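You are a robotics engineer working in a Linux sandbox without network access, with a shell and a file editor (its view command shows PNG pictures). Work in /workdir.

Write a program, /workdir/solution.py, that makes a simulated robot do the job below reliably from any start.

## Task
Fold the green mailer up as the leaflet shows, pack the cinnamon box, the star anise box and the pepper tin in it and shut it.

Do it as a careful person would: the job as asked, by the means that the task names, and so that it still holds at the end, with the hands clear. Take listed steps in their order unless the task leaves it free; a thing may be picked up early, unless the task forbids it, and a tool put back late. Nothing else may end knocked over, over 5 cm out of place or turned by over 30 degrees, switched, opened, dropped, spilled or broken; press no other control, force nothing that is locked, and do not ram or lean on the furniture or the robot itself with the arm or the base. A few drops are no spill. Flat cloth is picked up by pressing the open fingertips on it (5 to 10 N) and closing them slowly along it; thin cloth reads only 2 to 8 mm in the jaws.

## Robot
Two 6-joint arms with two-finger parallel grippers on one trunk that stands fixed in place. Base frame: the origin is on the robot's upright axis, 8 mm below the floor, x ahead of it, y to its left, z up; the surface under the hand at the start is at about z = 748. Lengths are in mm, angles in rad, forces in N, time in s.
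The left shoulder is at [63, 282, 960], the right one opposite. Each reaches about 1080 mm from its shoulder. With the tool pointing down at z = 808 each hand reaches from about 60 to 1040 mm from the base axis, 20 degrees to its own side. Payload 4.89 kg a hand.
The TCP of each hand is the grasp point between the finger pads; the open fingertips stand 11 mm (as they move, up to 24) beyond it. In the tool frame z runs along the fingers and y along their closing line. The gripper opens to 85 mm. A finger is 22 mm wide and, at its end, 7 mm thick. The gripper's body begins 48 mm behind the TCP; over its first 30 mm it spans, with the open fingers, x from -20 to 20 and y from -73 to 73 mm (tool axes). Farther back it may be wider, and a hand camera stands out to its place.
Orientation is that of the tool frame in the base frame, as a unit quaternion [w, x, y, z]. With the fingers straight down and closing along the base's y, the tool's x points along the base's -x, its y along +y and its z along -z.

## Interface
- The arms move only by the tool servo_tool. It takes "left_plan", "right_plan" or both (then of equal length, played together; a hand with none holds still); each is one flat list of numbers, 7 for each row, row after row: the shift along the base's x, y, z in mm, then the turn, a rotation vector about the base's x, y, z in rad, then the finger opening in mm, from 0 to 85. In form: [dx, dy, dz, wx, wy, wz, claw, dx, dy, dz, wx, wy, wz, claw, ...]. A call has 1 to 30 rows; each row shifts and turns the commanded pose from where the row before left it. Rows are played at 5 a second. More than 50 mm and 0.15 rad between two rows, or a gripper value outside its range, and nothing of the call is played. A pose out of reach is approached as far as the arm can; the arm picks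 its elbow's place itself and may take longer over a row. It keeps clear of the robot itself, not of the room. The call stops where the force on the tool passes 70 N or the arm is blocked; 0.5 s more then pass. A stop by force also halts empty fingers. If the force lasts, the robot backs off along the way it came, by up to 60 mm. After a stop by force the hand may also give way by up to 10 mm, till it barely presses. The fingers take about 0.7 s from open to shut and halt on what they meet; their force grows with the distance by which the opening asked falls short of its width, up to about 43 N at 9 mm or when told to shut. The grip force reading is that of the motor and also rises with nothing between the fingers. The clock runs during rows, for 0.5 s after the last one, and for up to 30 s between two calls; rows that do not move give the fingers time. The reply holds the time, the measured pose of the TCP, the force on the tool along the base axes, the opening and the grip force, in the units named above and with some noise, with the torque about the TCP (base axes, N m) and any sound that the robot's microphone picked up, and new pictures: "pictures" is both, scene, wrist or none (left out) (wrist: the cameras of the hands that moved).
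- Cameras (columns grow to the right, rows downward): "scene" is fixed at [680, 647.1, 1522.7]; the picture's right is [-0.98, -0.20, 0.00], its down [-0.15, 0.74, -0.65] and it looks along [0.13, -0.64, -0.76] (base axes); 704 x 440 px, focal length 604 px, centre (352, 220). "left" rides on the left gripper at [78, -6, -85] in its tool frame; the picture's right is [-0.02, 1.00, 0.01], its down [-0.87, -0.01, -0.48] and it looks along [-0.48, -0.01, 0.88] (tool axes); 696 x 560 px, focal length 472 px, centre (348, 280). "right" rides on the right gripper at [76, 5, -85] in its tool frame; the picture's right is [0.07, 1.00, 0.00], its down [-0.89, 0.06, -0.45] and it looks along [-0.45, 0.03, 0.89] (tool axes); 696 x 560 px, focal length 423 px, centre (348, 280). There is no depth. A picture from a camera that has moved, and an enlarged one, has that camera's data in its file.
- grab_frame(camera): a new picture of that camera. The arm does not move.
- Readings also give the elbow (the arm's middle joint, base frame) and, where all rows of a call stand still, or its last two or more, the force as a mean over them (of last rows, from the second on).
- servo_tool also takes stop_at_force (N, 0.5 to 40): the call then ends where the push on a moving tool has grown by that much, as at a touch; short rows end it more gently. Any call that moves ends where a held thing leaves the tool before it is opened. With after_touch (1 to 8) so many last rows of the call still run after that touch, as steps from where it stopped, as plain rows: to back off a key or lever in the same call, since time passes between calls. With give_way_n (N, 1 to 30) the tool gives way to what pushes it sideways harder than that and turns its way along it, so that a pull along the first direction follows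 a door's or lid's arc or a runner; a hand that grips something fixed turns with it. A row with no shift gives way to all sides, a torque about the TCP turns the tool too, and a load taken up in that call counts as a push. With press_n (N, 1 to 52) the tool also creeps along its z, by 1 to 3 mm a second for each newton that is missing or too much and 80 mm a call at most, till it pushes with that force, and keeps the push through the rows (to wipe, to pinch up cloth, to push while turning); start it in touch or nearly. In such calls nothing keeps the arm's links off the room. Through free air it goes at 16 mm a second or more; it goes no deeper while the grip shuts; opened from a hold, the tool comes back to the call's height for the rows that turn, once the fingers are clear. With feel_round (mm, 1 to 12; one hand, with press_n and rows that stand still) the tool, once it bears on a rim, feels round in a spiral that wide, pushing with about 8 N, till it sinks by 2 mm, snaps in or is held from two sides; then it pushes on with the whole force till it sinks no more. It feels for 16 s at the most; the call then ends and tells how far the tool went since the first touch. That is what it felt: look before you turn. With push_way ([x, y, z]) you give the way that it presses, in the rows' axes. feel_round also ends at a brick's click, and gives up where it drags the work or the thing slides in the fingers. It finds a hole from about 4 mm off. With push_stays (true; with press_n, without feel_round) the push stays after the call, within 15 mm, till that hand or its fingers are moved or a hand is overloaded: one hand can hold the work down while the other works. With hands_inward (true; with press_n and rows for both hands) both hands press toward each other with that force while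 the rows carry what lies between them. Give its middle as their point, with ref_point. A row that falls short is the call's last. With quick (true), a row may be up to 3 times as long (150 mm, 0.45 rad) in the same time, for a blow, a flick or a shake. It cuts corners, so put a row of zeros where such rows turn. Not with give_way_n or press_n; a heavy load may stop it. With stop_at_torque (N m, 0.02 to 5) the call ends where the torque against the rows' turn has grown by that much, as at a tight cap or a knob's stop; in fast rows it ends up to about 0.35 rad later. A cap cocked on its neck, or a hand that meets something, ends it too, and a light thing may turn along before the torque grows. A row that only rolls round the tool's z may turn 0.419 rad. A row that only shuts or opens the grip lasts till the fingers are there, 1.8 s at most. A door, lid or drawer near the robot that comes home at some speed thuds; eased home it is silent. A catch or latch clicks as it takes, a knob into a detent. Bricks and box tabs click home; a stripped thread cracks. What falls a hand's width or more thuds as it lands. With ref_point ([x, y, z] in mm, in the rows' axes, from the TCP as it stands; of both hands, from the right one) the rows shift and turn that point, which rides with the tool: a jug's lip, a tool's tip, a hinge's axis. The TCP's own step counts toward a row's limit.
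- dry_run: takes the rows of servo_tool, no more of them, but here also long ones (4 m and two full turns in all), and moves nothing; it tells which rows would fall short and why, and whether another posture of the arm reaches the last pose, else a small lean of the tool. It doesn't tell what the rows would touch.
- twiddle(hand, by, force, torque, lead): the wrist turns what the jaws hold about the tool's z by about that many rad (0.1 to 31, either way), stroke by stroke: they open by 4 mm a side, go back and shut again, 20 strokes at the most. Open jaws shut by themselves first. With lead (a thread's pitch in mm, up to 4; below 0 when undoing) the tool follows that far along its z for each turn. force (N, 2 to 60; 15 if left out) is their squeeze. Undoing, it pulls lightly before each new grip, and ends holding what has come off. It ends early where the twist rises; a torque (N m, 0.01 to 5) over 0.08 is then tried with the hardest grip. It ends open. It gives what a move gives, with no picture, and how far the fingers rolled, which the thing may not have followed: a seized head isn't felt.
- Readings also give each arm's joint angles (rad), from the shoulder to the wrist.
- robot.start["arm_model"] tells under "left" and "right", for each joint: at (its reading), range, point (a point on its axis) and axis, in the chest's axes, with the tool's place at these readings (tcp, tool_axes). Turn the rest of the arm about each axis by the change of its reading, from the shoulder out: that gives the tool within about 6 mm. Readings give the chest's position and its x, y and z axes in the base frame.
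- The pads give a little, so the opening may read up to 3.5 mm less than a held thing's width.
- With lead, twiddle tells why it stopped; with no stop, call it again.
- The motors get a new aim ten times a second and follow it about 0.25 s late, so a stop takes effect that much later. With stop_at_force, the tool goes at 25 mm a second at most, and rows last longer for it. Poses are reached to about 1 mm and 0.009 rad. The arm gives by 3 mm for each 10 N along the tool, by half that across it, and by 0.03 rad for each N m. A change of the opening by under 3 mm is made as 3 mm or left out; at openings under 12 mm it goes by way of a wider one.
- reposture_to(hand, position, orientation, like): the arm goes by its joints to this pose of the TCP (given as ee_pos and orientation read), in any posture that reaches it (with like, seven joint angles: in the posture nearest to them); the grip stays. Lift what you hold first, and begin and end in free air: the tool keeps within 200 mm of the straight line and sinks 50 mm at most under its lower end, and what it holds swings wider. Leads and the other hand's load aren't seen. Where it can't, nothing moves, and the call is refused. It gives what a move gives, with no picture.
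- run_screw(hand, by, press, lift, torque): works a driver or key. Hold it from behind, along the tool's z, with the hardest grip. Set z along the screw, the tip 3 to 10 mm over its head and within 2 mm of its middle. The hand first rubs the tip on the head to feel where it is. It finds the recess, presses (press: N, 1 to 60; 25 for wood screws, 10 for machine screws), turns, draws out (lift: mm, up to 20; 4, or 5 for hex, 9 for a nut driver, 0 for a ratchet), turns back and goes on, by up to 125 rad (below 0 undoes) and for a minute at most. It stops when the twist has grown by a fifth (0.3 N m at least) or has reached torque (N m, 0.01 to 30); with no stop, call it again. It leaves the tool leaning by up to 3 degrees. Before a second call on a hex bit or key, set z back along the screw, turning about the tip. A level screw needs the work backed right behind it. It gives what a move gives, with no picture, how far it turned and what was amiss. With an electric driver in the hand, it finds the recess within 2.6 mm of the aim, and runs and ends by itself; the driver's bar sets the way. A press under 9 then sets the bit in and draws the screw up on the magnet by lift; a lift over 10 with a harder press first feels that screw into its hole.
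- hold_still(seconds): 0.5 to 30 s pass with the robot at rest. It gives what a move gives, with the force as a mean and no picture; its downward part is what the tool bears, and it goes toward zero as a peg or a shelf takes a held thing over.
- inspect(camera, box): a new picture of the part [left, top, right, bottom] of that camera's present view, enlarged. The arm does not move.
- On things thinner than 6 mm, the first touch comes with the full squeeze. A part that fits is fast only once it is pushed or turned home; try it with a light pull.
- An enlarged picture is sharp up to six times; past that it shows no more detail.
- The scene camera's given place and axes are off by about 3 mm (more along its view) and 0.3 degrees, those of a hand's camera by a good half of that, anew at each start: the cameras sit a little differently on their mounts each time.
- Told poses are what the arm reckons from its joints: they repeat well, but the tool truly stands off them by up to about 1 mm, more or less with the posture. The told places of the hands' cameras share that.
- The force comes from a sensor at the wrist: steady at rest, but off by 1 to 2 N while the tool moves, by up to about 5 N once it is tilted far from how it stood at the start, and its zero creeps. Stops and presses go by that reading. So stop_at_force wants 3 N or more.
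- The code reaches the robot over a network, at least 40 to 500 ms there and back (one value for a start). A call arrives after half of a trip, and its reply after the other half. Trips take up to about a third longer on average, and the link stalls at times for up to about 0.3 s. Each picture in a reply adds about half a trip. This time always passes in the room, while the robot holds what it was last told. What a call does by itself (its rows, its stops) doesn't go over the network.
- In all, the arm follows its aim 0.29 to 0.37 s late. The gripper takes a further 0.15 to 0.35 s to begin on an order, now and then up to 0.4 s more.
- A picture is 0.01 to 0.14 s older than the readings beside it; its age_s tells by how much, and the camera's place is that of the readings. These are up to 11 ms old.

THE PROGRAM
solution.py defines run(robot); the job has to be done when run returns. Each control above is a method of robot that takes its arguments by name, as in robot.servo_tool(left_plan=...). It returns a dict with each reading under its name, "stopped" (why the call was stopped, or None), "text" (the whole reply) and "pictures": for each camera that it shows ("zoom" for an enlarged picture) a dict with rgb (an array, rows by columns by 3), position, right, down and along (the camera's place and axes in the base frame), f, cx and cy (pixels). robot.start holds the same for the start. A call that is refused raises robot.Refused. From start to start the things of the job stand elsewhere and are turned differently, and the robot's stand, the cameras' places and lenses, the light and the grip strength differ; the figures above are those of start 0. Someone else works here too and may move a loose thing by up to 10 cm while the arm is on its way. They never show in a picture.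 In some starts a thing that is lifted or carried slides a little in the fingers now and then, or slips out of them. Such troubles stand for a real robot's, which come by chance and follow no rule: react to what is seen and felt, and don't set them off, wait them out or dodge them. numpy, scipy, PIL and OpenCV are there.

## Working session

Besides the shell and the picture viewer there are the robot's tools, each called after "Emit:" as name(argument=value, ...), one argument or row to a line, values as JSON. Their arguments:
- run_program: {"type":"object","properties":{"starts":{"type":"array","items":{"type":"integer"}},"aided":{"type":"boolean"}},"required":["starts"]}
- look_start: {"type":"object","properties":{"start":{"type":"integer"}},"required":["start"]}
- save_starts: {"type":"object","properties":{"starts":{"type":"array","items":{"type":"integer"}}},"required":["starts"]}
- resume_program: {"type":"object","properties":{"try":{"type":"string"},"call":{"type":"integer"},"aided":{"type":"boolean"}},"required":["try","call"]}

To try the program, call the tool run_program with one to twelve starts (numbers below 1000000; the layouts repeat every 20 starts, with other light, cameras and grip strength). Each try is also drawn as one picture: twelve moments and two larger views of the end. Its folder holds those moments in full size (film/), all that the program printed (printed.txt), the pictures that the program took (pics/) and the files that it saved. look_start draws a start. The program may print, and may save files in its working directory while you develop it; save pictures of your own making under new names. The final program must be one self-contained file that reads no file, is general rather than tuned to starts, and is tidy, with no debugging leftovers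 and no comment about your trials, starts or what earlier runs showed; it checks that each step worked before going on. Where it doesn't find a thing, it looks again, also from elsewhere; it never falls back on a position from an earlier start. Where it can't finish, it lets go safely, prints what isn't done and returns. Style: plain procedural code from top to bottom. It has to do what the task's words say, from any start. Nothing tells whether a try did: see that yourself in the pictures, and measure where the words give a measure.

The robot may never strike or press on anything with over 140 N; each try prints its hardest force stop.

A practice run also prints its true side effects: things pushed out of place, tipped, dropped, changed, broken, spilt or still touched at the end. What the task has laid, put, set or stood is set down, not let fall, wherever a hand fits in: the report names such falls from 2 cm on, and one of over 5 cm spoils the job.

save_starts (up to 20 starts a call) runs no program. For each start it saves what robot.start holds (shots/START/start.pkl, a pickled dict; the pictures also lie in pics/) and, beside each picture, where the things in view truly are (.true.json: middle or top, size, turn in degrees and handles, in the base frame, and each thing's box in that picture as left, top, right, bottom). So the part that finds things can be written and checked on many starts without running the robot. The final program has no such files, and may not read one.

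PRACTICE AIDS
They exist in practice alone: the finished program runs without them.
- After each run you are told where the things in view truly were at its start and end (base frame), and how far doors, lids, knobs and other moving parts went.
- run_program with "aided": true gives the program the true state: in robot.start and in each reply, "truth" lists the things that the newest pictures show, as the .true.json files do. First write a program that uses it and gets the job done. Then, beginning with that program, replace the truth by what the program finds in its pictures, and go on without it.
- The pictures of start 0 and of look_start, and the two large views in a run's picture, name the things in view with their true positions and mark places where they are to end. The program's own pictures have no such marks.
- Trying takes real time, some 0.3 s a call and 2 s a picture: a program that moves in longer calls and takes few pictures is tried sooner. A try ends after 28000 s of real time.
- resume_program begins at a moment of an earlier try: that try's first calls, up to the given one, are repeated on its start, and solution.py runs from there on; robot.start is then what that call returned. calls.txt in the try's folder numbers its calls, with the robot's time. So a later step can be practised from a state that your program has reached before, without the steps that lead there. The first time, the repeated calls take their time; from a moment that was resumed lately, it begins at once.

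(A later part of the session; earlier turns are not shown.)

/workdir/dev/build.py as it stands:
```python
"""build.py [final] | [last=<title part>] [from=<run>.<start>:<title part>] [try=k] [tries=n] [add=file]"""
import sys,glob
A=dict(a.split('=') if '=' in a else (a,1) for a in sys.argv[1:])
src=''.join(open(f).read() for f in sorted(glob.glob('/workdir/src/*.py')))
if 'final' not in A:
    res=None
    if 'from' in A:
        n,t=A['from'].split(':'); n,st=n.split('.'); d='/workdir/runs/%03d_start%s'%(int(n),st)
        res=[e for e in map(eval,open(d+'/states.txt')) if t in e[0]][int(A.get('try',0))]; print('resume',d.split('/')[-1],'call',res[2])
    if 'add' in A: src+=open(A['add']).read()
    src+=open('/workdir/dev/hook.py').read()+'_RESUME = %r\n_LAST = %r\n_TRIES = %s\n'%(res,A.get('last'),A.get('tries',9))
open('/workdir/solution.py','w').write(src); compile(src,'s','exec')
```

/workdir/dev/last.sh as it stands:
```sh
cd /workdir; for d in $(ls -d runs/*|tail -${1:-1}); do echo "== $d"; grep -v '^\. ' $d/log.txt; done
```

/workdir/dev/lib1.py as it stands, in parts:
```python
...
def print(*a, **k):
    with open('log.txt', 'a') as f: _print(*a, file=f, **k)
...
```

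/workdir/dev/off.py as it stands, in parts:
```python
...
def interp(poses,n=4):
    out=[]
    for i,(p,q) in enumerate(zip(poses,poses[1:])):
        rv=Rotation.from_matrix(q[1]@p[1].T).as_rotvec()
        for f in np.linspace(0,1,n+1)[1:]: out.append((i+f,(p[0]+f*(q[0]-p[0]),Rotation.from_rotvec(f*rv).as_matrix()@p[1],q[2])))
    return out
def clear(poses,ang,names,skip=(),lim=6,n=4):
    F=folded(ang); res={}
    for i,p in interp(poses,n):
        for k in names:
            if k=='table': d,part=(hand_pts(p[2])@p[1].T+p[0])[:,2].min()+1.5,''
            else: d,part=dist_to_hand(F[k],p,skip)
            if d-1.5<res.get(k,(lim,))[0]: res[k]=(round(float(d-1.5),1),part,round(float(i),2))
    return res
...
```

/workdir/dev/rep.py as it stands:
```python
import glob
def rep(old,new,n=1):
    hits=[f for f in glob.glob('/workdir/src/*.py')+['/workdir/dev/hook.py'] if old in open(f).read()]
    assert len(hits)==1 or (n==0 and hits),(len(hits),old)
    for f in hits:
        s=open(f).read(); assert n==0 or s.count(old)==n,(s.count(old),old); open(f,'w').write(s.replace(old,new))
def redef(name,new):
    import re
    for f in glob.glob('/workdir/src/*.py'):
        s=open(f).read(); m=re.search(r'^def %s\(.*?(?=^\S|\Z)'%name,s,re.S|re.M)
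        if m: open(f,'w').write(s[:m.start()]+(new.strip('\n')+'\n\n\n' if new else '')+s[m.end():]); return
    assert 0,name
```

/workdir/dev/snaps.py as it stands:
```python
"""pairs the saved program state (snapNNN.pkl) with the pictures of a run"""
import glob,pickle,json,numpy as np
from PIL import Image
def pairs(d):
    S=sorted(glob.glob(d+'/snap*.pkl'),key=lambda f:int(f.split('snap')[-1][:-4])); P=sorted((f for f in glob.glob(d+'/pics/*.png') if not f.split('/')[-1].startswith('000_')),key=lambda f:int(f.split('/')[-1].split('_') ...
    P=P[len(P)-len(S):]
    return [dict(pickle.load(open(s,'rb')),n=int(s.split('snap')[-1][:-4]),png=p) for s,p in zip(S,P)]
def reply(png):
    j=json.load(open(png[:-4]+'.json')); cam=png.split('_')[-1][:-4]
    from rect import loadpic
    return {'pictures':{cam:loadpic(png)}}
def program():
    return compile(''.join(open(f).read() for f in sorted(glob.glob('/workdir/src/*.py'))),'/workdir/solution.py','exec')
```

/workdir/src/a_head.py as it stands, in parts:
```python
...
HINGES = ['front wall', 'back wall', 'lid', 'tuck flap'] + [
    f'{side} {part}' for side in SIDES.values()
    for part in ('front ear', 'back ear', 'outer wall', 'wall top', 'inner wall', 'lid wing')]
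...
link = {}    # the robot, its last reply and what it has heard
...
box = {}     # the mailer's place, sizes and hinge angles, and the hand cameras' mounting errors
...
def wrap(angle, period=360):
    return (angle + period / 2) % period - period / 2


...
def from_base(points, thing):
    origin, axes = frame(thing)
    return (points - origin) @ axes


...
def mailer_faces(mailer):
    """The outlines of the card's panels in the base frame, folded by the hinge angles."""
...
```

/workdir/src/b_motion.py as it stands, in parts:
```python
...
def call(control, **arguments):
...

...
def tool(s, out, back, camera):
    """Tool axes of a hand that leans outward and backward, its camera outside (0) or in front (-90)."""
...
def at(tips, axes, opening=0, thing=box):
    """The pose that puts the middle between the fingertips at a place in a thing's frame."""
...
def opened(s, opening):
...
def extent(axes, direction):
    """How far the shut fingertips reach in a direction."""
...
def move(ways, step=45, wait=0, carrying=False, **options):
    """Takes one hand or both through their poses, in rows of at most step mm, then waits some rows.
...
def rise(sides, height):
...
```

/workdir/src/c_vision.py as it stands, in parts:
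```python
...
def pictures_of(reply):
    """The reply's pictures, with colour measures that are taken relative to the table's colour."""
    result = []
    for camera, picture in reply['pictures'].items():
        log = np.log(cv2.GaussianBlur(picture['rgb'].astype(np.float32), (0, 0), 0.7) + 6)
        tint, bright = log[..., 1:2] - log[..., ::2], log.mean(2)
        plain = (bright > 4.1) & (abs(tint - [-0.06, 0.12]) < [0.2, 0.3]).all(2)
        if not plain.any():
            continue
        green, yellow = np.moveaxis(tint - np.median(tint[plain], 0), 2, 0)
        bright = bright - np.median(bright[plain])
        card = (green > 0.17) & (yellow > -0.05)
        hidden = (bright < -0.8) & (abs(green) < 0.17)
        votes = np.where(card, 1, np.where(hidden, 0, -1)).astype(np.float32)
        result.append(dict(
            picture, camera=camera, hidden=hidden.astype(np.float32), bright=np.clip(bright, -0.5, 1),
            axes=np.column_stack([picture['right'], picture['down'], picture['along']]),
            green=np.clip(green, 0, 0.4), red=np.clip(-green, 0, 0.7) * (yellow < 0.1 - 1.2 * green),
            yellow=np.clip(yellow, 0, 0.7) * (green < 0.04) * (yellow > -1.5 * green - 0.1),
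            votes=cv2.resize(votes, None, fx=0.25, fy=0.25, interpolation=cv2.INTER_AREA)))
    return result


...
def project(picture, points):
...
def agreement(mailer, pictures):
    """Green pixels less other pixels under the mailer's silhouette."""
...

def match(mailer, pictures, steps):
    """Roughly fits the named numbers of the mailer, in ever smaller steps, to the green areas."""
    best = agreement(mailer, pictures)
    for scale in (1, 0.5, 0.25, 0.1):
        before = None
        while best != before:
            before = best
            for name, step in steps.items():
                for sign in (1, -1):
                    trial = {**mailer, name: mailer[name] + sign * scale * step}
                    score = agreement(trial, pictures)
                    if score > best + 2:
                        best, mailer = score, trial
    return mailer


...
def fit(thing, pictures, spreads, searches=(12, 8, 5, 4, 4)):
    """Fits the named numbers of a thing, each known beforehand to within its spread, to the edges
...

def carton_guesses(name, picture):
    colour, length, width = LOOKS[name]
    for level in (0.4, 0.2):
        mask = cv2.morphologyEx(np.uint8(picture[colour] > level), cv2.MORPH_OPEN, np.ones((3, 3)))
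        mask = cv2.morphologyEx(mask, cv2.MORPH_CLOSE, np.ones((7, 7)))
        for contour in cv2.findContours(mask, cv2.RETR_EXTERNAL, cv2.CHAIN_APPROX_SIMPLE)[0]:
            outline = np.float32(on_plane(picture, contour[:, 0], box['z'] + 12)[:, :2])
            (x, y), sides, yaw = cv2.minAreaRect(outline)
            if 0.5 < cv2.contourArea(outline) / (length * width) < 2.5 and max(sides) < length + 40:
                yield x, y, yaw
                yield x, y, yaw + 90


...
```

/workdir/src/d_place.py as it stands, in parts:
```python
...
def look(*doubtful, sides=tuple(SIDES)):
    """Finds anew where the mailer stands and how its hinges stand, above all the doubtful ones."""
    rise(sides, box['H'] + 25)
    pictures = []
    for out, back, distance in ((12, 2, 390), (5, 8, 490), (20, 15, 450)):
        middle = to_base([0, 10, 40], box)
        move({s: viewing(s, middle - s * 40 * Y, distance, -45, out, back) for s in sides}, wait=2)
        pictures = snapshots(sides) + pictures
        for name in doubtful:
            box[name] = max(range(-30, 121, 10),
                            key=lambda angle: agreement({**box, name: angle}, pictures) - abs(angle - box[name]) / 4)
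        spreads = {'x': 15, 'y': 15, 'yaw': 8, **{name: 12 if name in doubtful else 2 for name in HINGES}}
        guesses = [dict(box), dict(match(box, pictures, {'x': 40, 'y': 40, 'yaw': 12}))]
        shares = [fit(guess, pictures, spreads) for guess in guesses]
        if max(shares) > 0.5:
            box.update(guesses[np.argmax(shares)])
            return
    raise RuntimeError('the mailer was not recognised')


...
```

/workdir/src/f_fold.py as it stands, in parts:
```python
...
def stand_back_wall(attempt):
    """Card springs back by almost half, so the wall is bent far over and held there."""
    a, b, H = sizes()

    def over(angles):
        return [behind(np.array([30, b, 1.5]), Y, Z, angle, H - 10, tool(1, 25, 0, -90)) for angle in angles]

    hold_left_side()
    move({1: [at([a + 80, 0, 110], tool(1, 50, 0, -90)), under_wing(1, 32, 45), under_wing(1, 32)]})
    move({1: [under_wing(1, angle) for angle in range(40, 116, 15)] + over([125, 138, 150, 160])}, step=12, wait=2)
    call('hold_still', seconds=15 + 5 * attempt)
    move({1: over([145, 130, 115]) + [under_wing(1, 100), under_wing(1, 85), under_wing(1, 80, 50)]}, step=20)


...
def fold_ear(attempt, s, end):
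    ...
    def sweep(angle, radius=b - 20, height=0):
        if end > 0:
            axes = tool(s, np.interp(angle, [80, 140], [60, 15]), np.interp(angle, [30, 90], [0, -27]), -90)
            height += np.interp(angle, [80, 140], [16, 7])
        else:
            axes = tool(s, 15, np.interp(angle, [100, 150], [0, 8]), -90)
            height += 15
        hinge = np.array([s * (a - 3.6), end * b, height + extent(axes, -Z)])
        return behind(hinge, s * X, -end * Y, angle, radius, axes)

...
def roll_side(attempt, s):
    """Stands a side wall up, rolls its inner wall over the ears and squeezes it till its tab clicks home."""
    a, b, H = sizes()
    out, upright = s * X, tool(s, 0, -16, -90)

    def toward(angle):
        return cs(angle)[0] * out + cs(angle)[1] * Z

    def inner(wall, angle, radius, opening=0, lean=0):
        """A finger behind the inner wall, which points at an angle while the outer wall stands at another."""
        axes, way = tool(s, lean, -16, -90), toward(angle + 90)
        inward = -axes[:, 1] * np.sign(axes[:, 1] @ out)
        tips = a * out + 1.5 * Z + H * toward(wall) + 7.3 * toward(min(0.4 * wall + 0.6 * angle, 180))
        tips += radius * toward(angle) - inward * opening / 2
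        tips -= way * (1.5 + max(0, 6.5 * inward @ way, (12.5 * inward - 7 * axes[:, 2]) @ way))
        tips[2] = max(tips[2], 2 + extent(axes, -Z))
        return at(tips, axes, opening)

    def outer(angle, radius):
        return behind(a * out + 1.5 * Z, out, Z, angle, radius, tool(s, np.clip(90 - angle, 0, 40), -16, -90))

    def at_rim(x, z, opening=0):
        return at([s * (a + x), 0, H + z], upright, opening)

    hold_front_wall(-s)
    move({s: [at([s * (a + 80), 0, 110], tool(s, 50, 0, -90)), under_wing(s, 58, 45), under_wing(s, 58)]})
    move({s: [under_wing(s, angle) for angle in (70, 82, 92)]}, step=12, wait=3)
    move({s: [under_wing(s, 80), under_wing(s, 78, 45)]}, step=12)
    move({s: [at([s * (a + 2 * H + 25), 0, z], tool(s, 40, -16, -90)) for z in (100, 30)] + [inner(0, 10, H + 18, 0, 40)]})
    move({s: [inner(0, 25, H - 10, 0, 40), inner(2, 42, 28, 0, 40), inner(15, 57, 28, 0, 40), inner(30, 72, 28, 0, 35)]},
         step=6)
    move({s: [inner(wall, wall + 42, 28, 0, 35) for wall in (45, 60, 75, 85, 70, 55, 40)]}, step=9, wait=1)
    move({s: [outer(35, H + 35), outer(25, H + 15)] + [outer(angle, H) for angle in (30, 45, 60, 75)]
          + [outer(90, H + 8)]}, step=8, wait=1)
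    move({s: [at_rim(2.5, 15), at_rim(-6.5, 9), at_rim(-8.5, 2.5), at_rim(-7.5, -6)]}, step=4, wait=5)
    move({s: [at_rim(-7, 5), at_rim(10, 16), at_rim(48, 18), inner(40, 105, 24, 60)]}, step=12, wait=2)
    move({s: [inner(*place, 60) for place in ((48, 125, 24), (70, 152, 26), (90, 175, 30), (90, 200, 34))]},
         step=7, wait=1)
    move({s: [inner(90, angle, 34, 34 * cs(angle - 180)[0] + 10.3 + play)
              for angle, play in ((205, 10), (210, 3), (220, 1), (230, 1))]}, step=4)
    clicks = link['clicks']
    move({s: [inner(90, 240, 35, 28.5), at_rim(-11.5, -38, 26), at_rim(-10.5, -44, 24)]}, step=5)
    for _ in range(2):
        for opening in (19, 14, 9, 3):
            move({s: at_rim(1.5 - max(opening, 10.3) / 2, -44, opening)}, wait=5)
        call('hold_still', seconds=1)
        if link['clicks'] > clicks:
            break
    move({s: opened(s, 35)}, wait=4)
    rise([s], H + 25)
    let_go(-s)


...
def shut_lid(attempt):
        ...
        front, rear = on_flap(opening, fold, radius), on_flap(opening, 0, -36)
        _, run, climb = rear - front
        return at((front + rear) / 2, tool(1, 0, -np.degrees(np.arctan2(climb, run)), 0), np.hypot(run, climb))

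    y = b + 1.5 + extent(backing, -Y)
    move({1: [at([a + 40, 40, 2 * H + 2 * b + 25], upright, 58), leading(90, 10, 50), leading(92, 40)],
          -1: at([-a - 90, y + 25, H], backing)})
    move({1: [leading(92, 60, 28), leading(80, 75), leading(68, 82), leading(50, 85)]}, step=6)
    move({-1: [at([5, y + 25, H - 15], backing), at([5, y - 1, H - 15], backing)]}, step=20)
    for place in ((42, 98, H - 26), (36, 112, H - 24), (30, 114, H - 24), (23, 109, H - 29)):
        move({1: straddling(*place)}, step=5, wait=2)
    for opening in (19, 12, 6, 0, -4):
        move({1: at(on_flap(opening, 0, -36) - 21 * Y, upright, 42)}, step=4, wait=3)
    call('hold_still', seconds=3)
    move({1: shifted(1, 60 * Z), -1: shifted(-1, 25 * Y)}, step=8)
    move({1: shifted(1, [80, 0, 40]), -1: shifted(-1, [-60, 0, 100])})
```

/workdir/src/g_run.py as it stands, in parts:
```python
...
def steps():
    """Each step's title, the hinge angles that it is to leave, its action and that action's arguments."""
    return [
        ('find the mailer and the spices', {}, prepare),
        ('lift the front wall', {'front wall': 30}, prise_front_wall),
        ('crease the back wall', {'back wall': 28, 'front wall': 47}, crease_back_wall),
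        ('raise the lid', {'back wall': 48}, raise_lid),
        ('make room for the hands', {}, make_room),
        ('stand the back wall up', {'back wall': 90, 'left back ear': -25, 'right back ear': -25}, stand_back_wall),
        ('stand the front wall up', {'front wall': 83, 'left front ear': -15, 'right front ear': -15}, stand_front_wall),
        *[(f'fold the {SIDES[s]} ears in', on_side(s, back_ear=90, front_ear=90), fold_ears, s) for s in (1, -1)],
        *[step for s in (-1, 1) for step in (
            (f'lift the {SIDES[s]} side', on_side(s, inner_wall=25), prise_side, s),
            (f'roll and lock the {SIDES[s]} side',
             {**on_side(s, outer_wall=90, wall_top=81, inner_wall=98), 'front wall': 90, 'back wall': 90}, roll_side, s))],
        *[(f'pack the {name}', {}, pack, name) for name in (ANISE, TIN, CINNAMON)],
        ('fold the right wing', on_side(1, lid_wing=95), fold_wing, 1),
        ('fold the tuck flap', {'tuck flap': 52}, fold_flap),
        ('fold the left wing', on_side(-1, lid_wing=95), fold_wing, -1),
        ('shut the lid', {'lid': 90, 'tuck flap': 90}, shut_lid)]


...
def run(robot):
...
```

```bash
cd /workdir; cat > dev/lg.sh <<'E'
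# lg.sh run.start from to
d=/workdir/runs/$(printf %03d ${1%.*})_start${1#*.}; awk -v a=$2 -v b=$3 '$1=="." && $2+0>=a && $2+0<=b' $d/log.txt | sed 's/^\. //; s/ t=[0-9]*//; s/-0\b/0/g; s/\.0 F/ F/g; s/  */ /g' | cut -c1-${4:-150}
E
sh dev/lg.sh 43.1 61 73; sh dev/lg.sh 43.1 81 85; echo; sh dev/lg.sh 43.1 442 456; echo; sh dev/lg.sh 43.5 413 426
```

```text
61 slide_to_site:14 R[-126 124 12] w0 F[-1 1 0] L[127 124 12] w0 F[0 0 0] box -1 0 0
62 slide_to_site:15 R[-108 120 4] w0 F[-5 1 8] L[110 120 1] w0 F[8 0 -1] box -2 1 1
63 slide_to_site:16 R[-48 238 3] w0 F[-5 1 6] L[104 86 1] w0 F[0 1 2] llw=-5 box -69 73 -42
64 slide_to_site:16 R[-12 236 4] w0 F[-3 0 8] L[95 52 1] w0 F[1 1 0] llw=0 box -71 80 -54
65 slide_to_site:18 R[-116 123 4] w0 F[2 0 4] L[116 122 3] w0 F[-1 0 0] box -9 -6 6
66 look:2 R[-117 122 78] w0 F[0 0 -1] L[116 122 79] w0 F[0 0 0] box -9 -6 6
67 look:6 R[-95 -157 257] w85 F[-1 0 0] L[-106 170 256] w85 F[0 0 0] box -9 -6 6
70 slide_to_site:14 R[125 125 12] w0 F[-1 0 0] L[-129 124 11] w0 F[0 0 0] box -1 0 0
71 slide_to_site:15 R[112 120 2] w0 F[17 1 -1] L[-114 120 -1] w0 F[-18 1 4] box -1 2 0
72 slide_to_site:16 R[127 119 4] w0 F[4 0 -1] L[-99 128 0] w9.9 F[-4 0 0] lbe=6 llw=3 rlw=2 box 11 6 -2
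73 withdraw:7 R[126 120 3] w12 F[0 0 1] lbe=0 llw=-1 box 8 3 -4
81 slide_to_site:14 R[126 125 11] w0 F[-1 0 0] L[-128 123 10] w0 F[0 0 0] box -1 0 0
82 slide_to_site:15 R[111 121 1] w0 F[13 1 1] L[-114 120 1] w0 F[-20 3 13] box -2 2 0
83 slide_to_site:16 R[118 -28 1] w0 F[7 -11 4] L[27 177 1] w0 F[-14 18 11] box -35 26 -66
84 slide_to_site:16 R[106 -69 1] w0 F[-4 -18 8] L[103 155 1] w0 F[-6 18 9] box -13 41 -89
85 slide_to_site:18 R[115 120 1] w0 F[-2 -2 2] L[-116 121 1] w0 F[2 -2 3] rlw=0 box -3 1 -1

442 shut_lid:18 R[-2 70 187] w58.5 F[-1 -1 0] L[-186 94 54] w0 F[0 0 0] box 0 -1 0
443 shut_lid:20 R[-2 -11 123] w58.8 F[-2 -1 3] l=45 tf=74 box -1 -1 0
444 shut_lid:21 L[4 68 39] w0 F[-1 3 -1] tf=69 box -1 1 0
445 shut_lid:23 R[-2 -21 105] w45.2 F[0 -5 4] l=53 tf=88 box -1 2 0
446 shut_lid:23 R[-1 -24 94] w41.1 F[-1 -6 3] l=61 tf=101 box -1 3 1
447 shut_lid:23 R[-2 -27 89] w39.3 F[-1 -8 8] l=63 box -1 3 1
448 shut_lid:23 R[-2 -28 84] w39.5 F[1 -3 12] box -1 3 1
449 shut_lid:25 R[-2 -34 80] w42.9 F[0 -3 3] l=71 tf=70 box -1 1 0
450 shut_lid:25 R[-2 -35 72] w42.4 F[-1 -1 3] l=78 tf=58 box -1 1 1
451 shut_lid:25 R[-2 -37 65] w42.4 F[0 0 3] l=84 box -1 1 1
452 shut_lid:25 R[-2 -36 61] w43.2 F[0 1 11] l=86 tf=44 box -1 1 1
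453 shut_lid:25 R[-2 -34 60] w43.9 F[2 2 20] box -1 1 1
454 shut_lid:26 R[-2 -34 60] w43.9 F[2 2 19] box -1 1 1
455 shut_lid:27 R[-2 -38 72] w42.4 F[-1 0 1] L[3 76 39] w0 F[-1 0 0] l=78 tf=48 box 0 0 0
456 shut_lid:27 R[0 -38 112] w42.4 F[-1 -1 0] L[6 93 39] w0 F[-1 0 1] l=54 box 0 0 0

413 shut_lid:18 R[-1 67 180] w58.1 F[1 0 1] L[-182 89 55] w0 F[0 1 0] box 0 0 0
414 shut_lid:20 R[0 -9 116] w58.3 F[1 0 3] l=43 tf=77 box 0 0 0
415 shut_lid:21 L[4 64 41] w0 F[1 5 -1] tf=75 box 0 2 0
416 shut_lid:23 R[0 -18 101] w46.4 F[-1 -2 4] l=50 tf=90 box 0 1 0
417 shut_lid:23 R[0 -19 91] w41.3 F[0 -5 4] l=57 tf=106 box 0 2 0
418 shut_lid:23 R[-1 -22 83] w39.2 F[-1 -5 3] l=63 tf=109 box 0 2 0
419 shut_lid:23 R[-1 -25 76] w39.2 F[0 -3 2] l=67 tf=104 box 0 2 0
420 shut_lid:25 R[0 -29 79] w42.1 F[1 0 3] box 0 -2 0
421 shut_lid:25 R[0 -31 72] w42.4 F[-1 1 3] l=75 tf=101 box 0 -2 0
422 shut_lid:25 R[0 -33 64] w42.1 F[1 0 4] l=83 tf=96 box 0 -2 0
423 shut_lid:25 R[0 -33 58] w42.1 F[1 -1 3] l=89 tf=91 box 0 -2 0
424 shut_lid:25 R[0 -33 55] w42.4 F[2 0 6] l=92 tf=88 box 0 -2 0
425 shut_lid:26 box 0 -2 0
426 shut_lid:27 R[0 -33 113] w42.1 F[0 0 0] L[4 88 40] w0 F[0 1 -1] box 0 -2 0
```

```bash
cd /workdir; sh dev/lg.sh 43.6 173 202 | cut -d' ' -f1,3- ; sh dev/lg.sh 43.6 211 214| cut -d' ' -f1,3-; echo;  sh dev/lg.sh 43.6 243 252| cut -d' ' -f1,3-;  echo; sh dev/lg.sh 43.6 280 300| cut -d' ' -f1,3-
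```

```text
173 L[-24 -59 46] w49.9 F[-1 0 0] box 1 0 -1
174 L[-24 -57 45] w2.9 F[0 0 0] bw=92 fw=90 box -1 0 0
175 L[-24 -56 46] w2.9 F[-1 1 0] box 0 1 0 tilt 1
176 L[-24 -56 45] w3.3 F[1 -2 21] box 0 1 0
177 R[88 95 24] w0 F[1 0 1] L[-24 -56 45] w3.3 F[1 0 20] box 0 1 0
178 R[40 46 14] w0 F[2 -4 1] L[-24 -56 45] w3.3 F[0 -1 21] bw=78 rbe=172 box 0 1 0
179 R[40 46 14] w0 F[2 -3 1] L[-24 -56 45] w3.3 F[0 -1 20] box 0 1 0
180 R[99 24 96] w0 F[1 0 0] L[-24 -56 45] w3.3 F[0 -1 20] rbe=95 box 0 1 0
181 R[87 -98 17] w0 F[0 0 1] L[-24 -56 45] w3.3 F[1 -1 21] box 0 1 0
182 R[43 -40 19] w0 F[4 5 1] L[-24 -57 45] w2.9 F[-1 -2 21] rfe=172 box 0 1 0
183 R[102 -27 89] w0 F[0 0 0] L[-24 -56 45] w3.3 F[-1 -1 20] rfe=93 box 0 1 0
184 L[-24 -57 45] w2.9 F[0 0 2] box 0 1 0
185 L[-25 -57 45] w29.9 F[0 1 0] fw=85 box 0 1 0
186 L[-25 -87 80] w29.9 F[0 1 0] box 0 1 0
187 R[102 -27 88] w0 F[0 0 0] L[-25 -87 87] w29.9 F[0 1 -1] box 0 1 0
188 R[161 -125 239] w85 F[0 0 0] L[-161 -125 238] w84.7 F[0 0 0] box 0 1 0
191 R[24 -60 46] w50.4 F[0 0 1] box 1 0 0
192 R[25 -58 46] w2.9 F[0 0 1] fw=89 box 1 0 0
193 R[25 -57 45] w3.3 F[2 -1 19] box 1 0 0
194 R[25 -57 45] w3.3 F[1 -1 18] L[-88 95 23] w0 F[0 1 -1] lbe=-20 box 1 0 0
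195 R[32 -54 42] w13.2 F[19 0 10] L[-47 48 18] w0 F[-19 -3 7] bw=93 fw=93 lbe=95 box 31 6 -18
196 R[32 -54 42] w13.2 F[19 0 11] L[-47 48 18] w0 F[-19 -3 7] box 31 6 -18
197 R[26 -57 41] w3.3 F[4 0 12] L[-99 26 95] w0 F[0 0 -1] bw=87 fw=90 lbe=54 box 9 0 -1
198 R[25 -57 41] w2.9 F[2 -1 12] L[-87 -96 16] w0 F[0 0 0] box 8 0 -1
199 R[25 -57 41] w2.9 F[3 0 12] L[-42 -40 18] w0 F[0 1 1] lfe=172 box 8 0 -1
200 R[25 -57 41] w2.9 F[3 0 11] L[-103 -26 87] w0 F[0 0 0] lfe=92 box 8 0 -1
201 R[24 -57 45] w2.9 F[1 0 1] box 7 0 0 tilt 2
202 R[25 -57 46] w29.9 F[1 0 1] fw=85 box 7 0 0
211 R[24 -57 46] w3.3 F[1 -2 18] L[-88 96 23] w0 F[0 0 -1] box 2 0 0
212 R[24 -57 46] w3.3 F[2 -1 18] L[-40 49 13] w0 F[-1 -2 1] bw=64 lbe=172 box 2 0 -1
213 R[24 -57 46] w3.3 F[2 -1 19] L[-40 49 13] w0 F[0 -2 1] box 2 0 -1
214 R[24 -57 46] w3.3 F[1 -2 19] L[-99 27 94] w0 F[-1 0 -1] lbe=99 lfe=72 box 1 0 0

243 R[24 -57 46] w3.3 F[-1 -1 19] L[-102 137 98] w0 F[0 1 0] box 1 0 0
244 R[24 -57 46] w3.3 F[1 -2 19] L[-102 67 124] w0 F[0 1 -1] bw=91 box 1 0 0
245 R[24 -57 46] w3.3 F[1 -2 19] L[-146 97 118] w0 F[0 0 0] box 1 0 0
246 R[24 -57 46] w3.3 F[1 -2 20] L[-232 2 8] w0 F[0 0 0] box 1 0 0
247 R[24 -57 46] w3.3 F[0 -5 19] L[-160 1 60] w0 F[-1 1 -1] liw=54 low=13 lwt=14 box 1 0 0
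248 R[24 -56 46] w3.3 F[0 -2 19] L[-146 1 73] w0 F[1 0 0] liw=35 low=0 lwt=-1 box 1 0 0
249 R[24 -56 46] w3.3 F[0 -2 19] L[-97 1 69] w0 F[0 -1 1] liw=27 box 1 0 0
250 R[24 -56 46] w3.3 F[0 -2 19] L[-75 1 55] w0 F[1 -1 1] box 1 0 0
251 R[24 -56 46] w3.3 F[0 -2 19] L[-166 0 74] w60.1 F[1 0 1] box 1 0 0
252 R[24 -56 46] w3.3 F[0 -2 19] L[-74 0 55] w60.1 F[0 -1 1] box 1 0 0

280 R[24 -56 47] w3.3 F[1 -3 22] L[-231 0 9] w0 F[0 0 0] box 1 1 0
281 R[24 -56 47] w3.3 F[2 -2 21] L[-159 0 62] w0 F[-1 -1 0] liw=59 low=15 lwt=7 box 1 1 0
282 R[24 -56 47] w3.3 F[2 -2 21] L[-145 0 74] w0 F[0 0 0] lbe=88 liw=44 low=36 lwt=3 box 1 1 0
283 R[24 -56 47] w3.3 F[-1 -2 20] L[-97 0 71] w0 F[-1 -1 1] lfe=89 liw=36 low=82 box 1 1 0
284 R[24 -57 47] w2.9 F[2 -2 20] L[-73 1 67] w0 F[1 -4 22] lbe=95 lfe=92 low=89 lwt=98 box 2 1 0
285 R[24 -56 47] w3.3 F[3 -2 21] L[-166 1 75] w60.1 F[0 -1 1] lbe=92 low=48 lwt=52 box 2 1 0
286 R[24 -56 47] w3.3 F[2 -2 20] L[-70 0 62] w62 F[3 -1 11] liw=66 low=69 box 2 1 0
287 L[-67 1 42] w33.7 F[1 -2 2] liw=73 low=87 lwt=70 box 2 1 0
288 R[24 -56 47] w3.3 F[1 -2 24] L[-67 0 39] w33.7 F[2 -1 2] lwt=72 box 2 1 0
289 R[24 -56 47] w3.3 F[1 -2 23] L[-69 0 17] w23.1 F[2 -1 0] lbe=90 lfe=90 liw=83 low=89 lwt=83 box 2 1 0
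290 R[24 -56 47] w3.3 F[0 -2 24] L[-70 0 18] w20 F[6 0 0] liw=88 lwt=80 box 2 1 0
291 R[24 -56 47] w3.3 F[-1 -2 23] L[-72 0 18] w15.6 F[8 -1 2] liw=99 lwt=73 box 1 1 0
292 R[24 -56 47] w3.3 F[0 -2 23] L[-75 0 18] w9.2 F[4 -2 2] liw=110 lwt=71 box 1 1 0
293 R[24 -56 47] w3.3 F[-1 -2 23] L[-75 0 18] w9.2 F[4 -1 2] box 1 1 0
294 R[24 -56 47] w3.3 F[-1 -1 24] box 1 1 0
295 R[24 -56 47] w3.3 F[-1 -2 23] L[-72 0 18] w19.1 F[1 -1 1] liw=105 lwt=74 box 1 1 0
296 R[24 -56 47] w3.3 F[-1 -2 24] L[-75 0 17] w14.3 F[1 0 0] box 1 1 0
297 R[24 -56 47] w3.3 F[-1 -2 24] L[-75 0 18] w9.2 F[5 -1 2] lwt=76 box 1 1 0
298 R[24 -56 47] w3.3 F[-1 -1 23] L[-75 0 18] w9.2 F[6 -2 2] box 1 2 0
299 R[24 -56 47] w3.3 F[-1 -1 24] box 1 2 0
300 R[24 -56 47] w3.3 F[-1 -2 24] L[-75 -1 19] w35.6 F[1 -1 0] liw=103 box 1 2 0
```

```bash
cd /workdir; sh dev/lg.sh 43.5 231 235 | cut -d' ' -f1,3-; sh dev/lg.sh 43.1 303 314 | cut -d' ' -f1,3-9,17-
python3 - <<'E'
import sys; sys.path.insert(0,'/workdir/dev')
from rep import *
rep("            height += np.interp(angle, [80, 140], [16, 7])","            height += np.interp(angle, [50, 110, 160], [11, 24, 7])")
rep("over([125, 138, 150, 160])","over([125, 138, 148, 156])")
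rep("""    move({s: [at([s * (a + 2 * H + 25), 0, z], tool(s, 40, -16, -90)) for z in (100, 30)] + [inner(0, 10, H + 18, 0, 40)]})
    move({s: [inner(0, 25, H - 10, 0, 40), inner(2, 42, 28, 0, 40), inner(15, 57, 28, 0, 40), inner(30, 72, 28, 0, 35)]},
         step=6)
    move({s: [inner(wall, wall + 42, 28, 0, 35) for wall in (45, 60, 75, 85, 70, 55, 40)]}, step=9, wait=1)
    move({s: [outer(35, H + 35), outer(25, H + 15)] + [outer(angle, H) for angle in (30, 45, 60, 75)]
          + [outer(90, H + 8)]}, step=8, wait=1)
""","""    move({s: [at([s * (a + 2 * H + 25), 0, z], wedge) for z in (100, 30, 12)]})
    move({s: at([s * (a + H + 30), 0, 2 + extent(wedge, -Z)], wedge)}, step=6)
    move({s: at([s * (a + H + 12), 0, 2 + extent(wedge, -Z)], wedge)}, step=6)
    move({s: at([s * (a + H + 2), 0, 4 + extent(wedge, -Z)], wedge)}, step=6)
    move({s: [outer(angle, H - 3) for angle in (20, 30)]}, step=8)
    move({s: [outer(angle, H - 3) for angle in (45, 60, 75)] + [outer(90, H + 8)]}, step=8, wait=1)
""")
rep("    out, upright = s * X, tool(s, 0, -16, -90)","    out, upright, wedge = s * X, tool(s, 0, -16, -90), tool(s, 50, -16, -90)")
rep("np.clip(90 - angle, 0, 40), -16","np.clip(90 - angle, 0, 50), -16")
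rep("def inner(wall, angle, radius, opening=0, lean=0):","def inner(wall, angle, radius, opening):")
rep("axes, way = tool(s, lean, -16, -90), toward(angle + 90)","axes, way = upright, toward(angle + 90)")
rep("at_rim(-11.5, -38, 26), at_rim(-10.5, -44, 24)]","at_rim(-11.5, -38, 26), at_rim(-10.5, 12 - H, 24)]")
rep("""    for _ in range(2):
        for opening in (19, 14, 9, 3):
            move({s: at_rim(1.5 - max(opening, 10.3) / 2, -44, opening)}, wait=5)
        call('hold_still', seconds=1)
        if link['clicks'] > clicks:
            break
    move({s: opened(s, 35)}, wait=4)
    rise([s], H + 25)
""","""    for opening in (19, 14, 10.5, 5):
        if link['clicks'] == clicks:
            move({s: at_rim(1.5 - max(opening, 10.3) / 2, 12 - H, opening)}, wait=7)
    move({s: opened(s, 30)}, wait=4)
    rise([s], H + 25)
    move({s: at_rim(-6, 10)}, step=5, wait=2)
    move({s: at_rim(-6, -4)}, step=2, wait=3)
    rise([s], H + 25)
""")
rep("at([5, y - 1, H - 15], backing)","at([5, y - 3.5, H - 15], backing)")
rep("((42, 98, H - 26), (36, 112, H - 24), (30, 114, H - 24), (23, 109, H - 29))","((44, 100, H - 26), (38, 118, H - 24), (31, 122, H - 24), (23, 114, H - 29))")
E
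python3 dev/build.py "from=43.6:fold the left ears" "last=lock the right"
```

```text
231 R[35 -51 38] w3.2 F[-4 0 22] L[-80 0 17] w23.5 F[11 -2 9] liw=66 lwt=95 row=2 box 0 1 0
232 R[35 -50 38] w2.7 F[-6 0 22] L[-83 0 17] w18.9 F[10 -2 9] liw=87 lwt=81 box 0 1 0
233 R[35 -50 38] w2.7 F[-6 0 22] L[-88 0 15] w9.7 F[3 0 5] liw=100 box 0 1 0
234 R[35 -50 38] w2.7 F[-6 0 22] L[-87 0 15] w9.7 F[3 -1 5] box 0 1 0
235 R[35 -50 38] w2.7 F[-6 0 21] box 0 1 0
303 R[84 -1 15] w22.4 F[-6 -1 10] rbe=89 rfe=89 riw=76 rwt=88 box 0 1 0
304 R[87 -1 15] w16.9 F[-6 -1 10] riw=96 rwt=75 box 0 1 0
305 R[90 -1 14] w9.1 F[0 -1 8] riw=105 box 0 1 0
306 R[90 -1 14] w9.1 F[-1 -1 7] box 0 1 0
307 L[-39 -54 40] w3.1 F[-1 -2 23]
308 R[87 -2 10] w19.2 F[-1 1 0] riw=101 rwt=78 box 0 1 0
309 R[89 -2 11] w14.3 F[-1 1 -1] box 0 1 0
310 R[90 -2 11] w9.6 F[-2 3 1] rwt=80 box 0 1 0
311 R[90 -2 10] w9.1 F[-4 1 -1] box 0 1 0
312 L[-39 -54 40] w3.1 F[0 -2 23]
313 R[90 -1 12] w35.1 F[-1 0 -1] riw=99 box 0 1 0
314 R[91 -2 79] w35.1 F[-1 0 -1] box 0 1 0
resume 043_start6 call 190
```

Emit:
resume_program(
  try="043_start6",
  call=190,
  aided=true,
)

```text
start 6: the program ran to its end; ended at 665 s after 122 calls; force stops 0; side effects: none; picture: runs/044_start6/film.png
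truly, at the start (base frame, mm): green mailer middle [735.0, 25.0, 743.0], turned -75.0 degrees; cinnamon box middle [863.0, 254.0, 751.0], turned -160.0 degrees; green mailer inside top [739.0, 26.0, 745.0], turned -75.0 degrees; star anise box middle [631.0, 321.0, 750.0], turned 130.0 degrees; pepper tin middle [763.0, -349.0, 751.0], turned 84.0 degrees; green mailer right front ear middle [678.0, -96.0, 743.0], turned to -0.0 degrees (shut 90.0, open 0.0); green mailer front wall middle [650.0, 2.0, 743.0], turned to 0.0 degrees (shut 90.0, open 0.0); green mailer right outer wall middle [764.0, -83.0, 743.0], turned to -0.0 degrees (shut 90.0, open 0.0); green mailer right wall top middle [772.0, -116.0, 743.0], turned to -0.0 degrees (shut 90.0, open 0.0); green mailer left inner wall middle [688.0, 197.0, 743.0], turned to -0.0 degrees (shut 90.0, open 0.0); green mailer right inner wall middle [781.0, -148.0, 743.0], turned to -0.0 degrees (shut 90.0, open 0.0); green mailer left wall top middle [697.0, 165.0, 743.0], turned to -0.0 degrees (shut 90.0, open 0.0); green mailer left front ear middle [625.0, 100.0, 743.0], turned to -0.0 degrees (shut 90.0, open 0.0); green mailer left outer wall middle [706.0, 132.0, 743.0], turned to -0.0 degrees (shut 90.0, open 0.0); green mailer right back ear middle [844.0, -51.0, 743.0], turned to 0.0 degrees (shut 90.0, open 0.0); green mailer back wall middle [820.0, 48.0, 743.0], turned to -0.0 degrees (shut 90.0, open 0.0)
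truly, at the end (base frame, mm): green mailer middle [706.0, 19.0, 743.0], turned -90.0 degrees; cinnamon box middle [839.0, 355.0, 751.0], turned -180.0 degrees; green mailer inside top [710.0, 19.0, 745.0], turned -90.0 degrees; star anise box middle [659.0, 355.0, 750.0], turned 180.0 degrees; pepper tin middle [763.0, -349.0, 751.0], turned 84.0 degrees; green mailer left lid wing middle [759.0, 111.0, 861.0], turned to 0.7 degrees (shut 90.0, open 0.0); green mailer right lid wing middle [760.0, -72.0, 861.0], turned to 1.2 degrees (shut 90.0, open 0.0); green mailer left wall top middle [705.0, 96.0, 805.0], turned to 94.7 degrees (shut 90.0, open 0.0); green mailer right wall top middle [706.0, -58.0, 805.0], turned to 94.8 degrees (shut 90.0, open 0.0); green mailer tuck flap middle [757.0, 19.0, 943.0], turned to 0.1 degrees (shut 90.0, open 0.0); green mailer left outer wall middle [705.0, 99.0, 774.0], turned to 89.6 degrees (shut 90.0, open 0.0); green mailer right outer wall middle [706.0, -61.0, 774.0], turned to 89.6 degrees (shut 90.0, open 0.0); green mailer left inner wall middle [705.0, 92.0, 774.0], turned to 84.6 degrees (shut 90.0, open 0.0); green mailer right inner wall middle [706.0, -54.0, 774.0], turned to 84.5 degrees (shut 90.0, open 0.0); green mailer lid middle [760.0, 19.0, 860.0], turned to 1.2 degrees (shut 90.0, open 0.0); green mailer front wall middle [648.0, 19.0, 774.0], turned to 90.0 degrees (shut 90.0, open 0.0)
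truly, parts that move: green mailer right front ear turns from 90 (shut) to 0 (open) degrees: -0 at the start, -12.6 to 172 on the way, 89.5 at the end; green mailer front wall turns from 90 (shut) to 0 (open) degrees: 0 at the start, 0 to 142.5 on the way, 90 at the end; green mailer right outer wall turns from 90 (shut) to 0 (open) degrees: -0 at the start, -0.1 to 90 on the way, 89.6 at the end; green mailer right wall top turns from 90 (shut) to 0 (open) degrees: -0 at the start, -0 to 97.8 on the way, 94.8 at the end; green mailer left inner wall turns from 90 (shut) to 0 (open) degrees: -0 at the start, -0 to 103.1 on the way, 84.6 at the end; green mailer right inner wall turns from 90 (shut) to 0 (open) degrees: -0 at the start, -0 to 109.3 on the way, 84.5 at the end; green mailer left wall top turns from 90 (shut) to 0 (open) degrees: -0 at the start, -0.5 to 97.6 on the way, 94.7 at the end; green mailer left front ear turns from 90 (shut) to 0 (open) degrees: -0 at the start, -12.6 to 172 on the way, 89.5 at the end
```

```bash
cd /workdir; sh dev/last.sh 1 | cut -c1-200; grep roll_side runs/044*/log.txt | grep '^\. ' | sed 's/R\[[^]]*\] w[0-9.]* F\[[^]]*\]//' | cut -d' ' -f2,5- | sed -n 4,26p
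```

```text
== runs/044_start6
fold_ears -1 @190 bw=72 fw=85 rbe=95 rfe=93 lbe=94 lfe=93 |fw 118/85 bw 95/72
prise_side -1 @207 liw=24 |fw 118/85 bw 95/73
  ! 248 roll_side ['heard: click']
roll_side -1 @226 bw=92 lbe=89 liw=84 lwt=95 low=90 |lwt 81/95 liw 100/84
prise_side 1 @260 riw=24 |lwt 81/95 liw 100/84
  ! 304 roll_side ['heard: click']
roll_side 1 @278 rbe=90 riw=84 rwt=95 row=90 |rwt 80/95 riw 100/84 lwt 82/95 liw 100/85
end t=665
233  L[-229 1 13] w0.0 F[-0 -0 -0]  box 1 -0 -0
234  L[-174 0 10] w0.0 F[-3 -1 0] liw=38 lwt=6 box 1 -0 -0
235  L[-155 -0 10] w0.0 F[-2 0 -0] liw=51 low=5 lwt=11 box 1 -0 -0
236  L[-150 1 13] w0.0 F[-12 2 2] liw=62 low=8 lwt=16 box 2 -0 -0
237  L[-146 1 19] w0.0 F[-14 2 2] liw=58 low=13 box 3 -0 -0
238  L[-96 -0 72] w0.0 F[-1 -0 2] liw=33 low=80 lwt=8 box 4 1 -0
239  L[-73 0 68] w0.0 F[0 -3 23] liw=30 low=89 lwt=93 box 4 1 -0
240  L[-165 0 76] w60.1 F[1 -1 1] low=47 lwt=48 box 4 1 -0
241  L[-72 -0 58] w60.5 F[-0 -1 4] liw=46 low=80 lwt=71 box 3 1 -0
242  L[-67 -0 40] w33.7 F[3 -0 2] lbe=89 lfe=90 liw=59 low=88 lwt=85 box 2 1 -0
243  L[-67 0 19] w24.9 F[9 -1 12] liw=63 lwt=98 box 2 1 -0
244  L[-69 0 19] w23.5 F[10 -2 14] liw=72 lwt=91 box 1 1 -0
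245  L[-72 0 19] w17.2 F[11 -2 13] liw=94 lwt=76 box 0 1 -0
246 L[-76 -0 15] w14.1 F[0 -1 1] liw=103 low=90 box 0 1 -0
! stopped in row 6 (left hand): the held thing left the tool; the commanded pose is now the measured one
247  L[-76 0 12] w11.2 F[1 -0 1] liw=99 lwt=80 box 0 1 -0
248  L[-76 -0 12] w9.2 F[0 -1 2]  box 0 1 -0
249  L[-76 -1 13] w30.4 F[1 -1 1]  box 0 1 -0
250  L[-76 0 86] w30.4 F[1 -1 0]  box 0 1 -0
251  L[-74 0 72] w0.0 F[1 -1 1]  box 0 1 -0
252  L[-73 0 67] w0.0 F[1 -4 22] liw=84 lwt=95 box 0 1 -0
253  L[-73 0 75] w0.0 F[1 -1 1]  box 0 1 -0
282  L[-24 -55 45] w3.3 F[1 -3 20]  box -0 1 -0
```

```bash
cd /workdir; python3 - <<'E'
import sys; sys.path.insert(0,'/workdir/dev')
from rep import *
rep("""    move({s: at([s * (a + H + 30), 0, 2 + extent(wedge, -Z)], wedge)}, step=6)
    move({s: at([s * (a + H + 12), 0, 2 + extent(wedge, -Z)], wedge)}, step=6)
    move({s: at([s * (a + H + 2), 0, 4 + extent(wedge, -Z)], wedge)}, step=6)
    move({s: [outer(angle, H - 3) for angle in (20, 30)]}, step=8)
    move({s: [outer(angle, H - 3) for angle in (45, 60, 75)] + [outer(90, H + 8)]}, step=8, wait=1)
""","""    move({s: [at([s * (a + H + x), 0, z + extent(wedge, -Z)], wedge) for x, z in ((12, 2), (2, 4))]}, step=6, wait=2)
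    move({s: [outer(angle, H - 3) for angle in (20, 30, 45, 60, 75)] + [outer(90, H + 8)]}, step=6, wait=1)
""")
rep("at_rim(-6, 10)","at_rim(-4, 10)"); rep("at_rim(-6, -4)","at_rim(-4, -4)")
rep("wall_top=81, inner_wall=98","wall_top=90, inner_wall=90")
E
cat > dev/vt2.py <<'E'
"""hinge estimates on the looks of earlier runs: after the step, and (as if it had failed) before it"""
import sys; sys.path.insert(0,'/workdir/dev')
from snaps import *; import snaps
exec(program())
ab=lambda n:''.join(w[0] for w in n.split()); G={s[0]:s[1] for s in steps()}; out={}
for d in sys.argv[1:]:
    P=[p for p in pairs(d) if p['by']=='look']; S=[eval(l) for l in open(d+'/states.txt')]
    for k,s in enumerate(S):
        if not G.get(s[0]): continue
        end=S[k+1][2] if k+1<len(S) else 1e9; txt=''
        for when in (end,s[2]):
            Q=[p for p in P if p['n']<=when][-2:]
            if len(Q)<2 or (when!=end and s[1]): continue
            T=Q[-1]['T']; box.clear(); box.update(Q[-1]['box'],faces=mailer_faces)
            for h in HINGES: box[h]=0.
            for t,g in G.items():
                box.update(g)
                if t==s[0]: break
            pics=[q for p in Q for q in pictures_of(snaps.reply(p['png']))]
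            share=recognise(pics,list(G[s[0]]))
            ok=all(box[h]>v-14 for h,v in G[s[0]].items() if v>0)
            if when!=end: txt+=' MISS'*ok; continue
            if not T: txt+=' '+','.join('%.0f'%box[h] for h in G[s[0]])+'!'*(not ok); continue
            m=T['green mailer']; e=[*from_base(np.array(m['centre']),box)[:2],wrap(m['yaw']-box['yaw'])]
            txt+=' '+','.join('%.0f'%(box[h]-T[h]['now']) if h in T and T[h]['now']<140 else '?' for h in G[s[0]])+'!'*(not ok)+(' E%.0f'%np.abs(e).max())*int(np.abs(e).max()>1.8)+(' S%.1f'%share)*int(share<.65)
        out.setdefault(s[0],[]).append(txt.replace('-0','0'))
for t,v in out.items(): print(t[:22].ljust(22),' |'.join(v))
E
python3 - <<'E'
import sys; sys.path.insert(0,'/workdir/dev')
from rep import *
rep("""        for name in doubtful:
            box[name] = max(range(-30, 121, 10),
                            key=lambda angle: agreement({**box, name: angle}, pictures) - abs(angle - box[name]) / 4)
        spreads = {'x': 15, 'y': 15, 'yaw': 8, **{name: 12 if name in doubtful else 2 for name in HINGES}}
        guesses = [dict(box), dict(match(box, pictures, {'x': 40, 'y': 40, 'yaw': 12}))]
        shares = [fit(guess, pictures, spreads) for guess in guesses]
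        if max(shares) > 0.5:
            box.update(guesses[np.argmax(shares)])
            return
""","""        if recognise(pictures, doubtful) > 0.5:
            return
""")
rep("def carton_guesses(",'''def recognise(pictures, doubtful):
    """Fits the mailer anew, near its last place or wherever it has been pushed; gives how well it fits."""
    guesses = [dict(box), dict(match(box, pictures, {'x': 40, 'y': 40, 'yaw': 12}))]
    for guess in guesses:
        fit(guess, pictures, {'x': 15, 'y': 15, 'yaw': 8}, (12, 6))
        for name in doubtful:
            trials = [{**guess, name: angle} for angle in np.arange(-40, box[name] + 14, 4)]
            guess.update(max(trials, key=lambda trial: agreement(trial, pictures) + cut_edges(trial, pictures)
                             - abs(trial[name] - box[name]) / 2))
    spreads = {'x': 15, 'y': 15, 'yaw': 8, **{name: 4 if name in doubtful else 2 for name in HINGES}}
    shares = [fit(guess, pictures, spreads) for guess in guesses]
    if max(shares) > 0.5:
        box.update(guesses[np.argmax(shares)])
    return max(shares)


def carton_guesses(''')
rep("def match(mailer",'''def cut_edges(mailer, pictures):
    """How much of the panels' outlines lies on the thin brown lines that cut card shows."""
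    score = 0
    for picture in pictures:
        outlines = [np.int32(np.round(project(picture, face) * 16)) for face in mailer_faces(mailer)]
        drawn = cv2.polylines(np.zeros(picture['cuts'].shape, np.uint8), outlines, True, 1, shift=4)
        score += picture['cuts'][drawn > 0].sum()
    return score


def match(mailer''')
rep("""        result.append(dict(
            picture,""","""        cuts = cv2.morphologyEx(np.clip(green, 0, 0.3), cv2.MORPH_BLACKHAT, np.ones((9, 9)))
        result.append(dict(
            picture, cuts=3 * cv2.GaussianBlur(cuts, (0, 0), 1.5),""")
E
export OMP_NUM_THREADS=1; time python3 dev/vt2.py runs/042_start50 runs/043_start1 runs/043_start5 runs/043_start6
```

```text
lift the front wall     1 | 0! | 1 | 0 | 1
crease the back wall    1,2 | 1,1 | 0,1 | 1,1
raise the lid           1 | 0 | 1 | 1
stand the back wall up  ?,-2,-2 | ?,-2,-1 | ?,3,2 | ?,-2,-1
stand the front wall u  5,1,0 | 0,1,1 | 5,-1,0 S0.6 | 3,1,0
fold the right ears in  1,-2 S0.6 | 1,-1 S0.6 | 0,3 S0.6 | 3,-1 S0.6
fold the left ears in   1,6 | 3,-1 S0.6 | 6,0 S0.6 | 1,8! | -1,4! S0.6
lift the left side      1 S0.6 | 1 S0.6 | 2 S0.6 | 2 S0.6
roll and lock the left  -2,11,-6,-1,1 | -1,11,-91,1,1! | 0,7,-70,2,-3! | 4,-38,36,3,1! | -1,16,-95,0,2!
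lift the right side     2 | 3 | 4 S0.6 | 2
roll and lock the righ  0,10,-2,5,2 | 0,12,-11,6,1 | 0,-1,-58,0,-4! | -1,12,-11,-1,2
fold the right wing     1 | 2 | 3 | 3
fold the tuck flap      -1 | 0 | -2 | 1
fold the left wing      2 | 4 | 2 | 2
shut the lid            -6,1! | 0,-6! | 0,-6! | 0,-6! | 5,4 | 9,12
real	1m28.367s
user	1m27.552s
sys	0m0.196s
```

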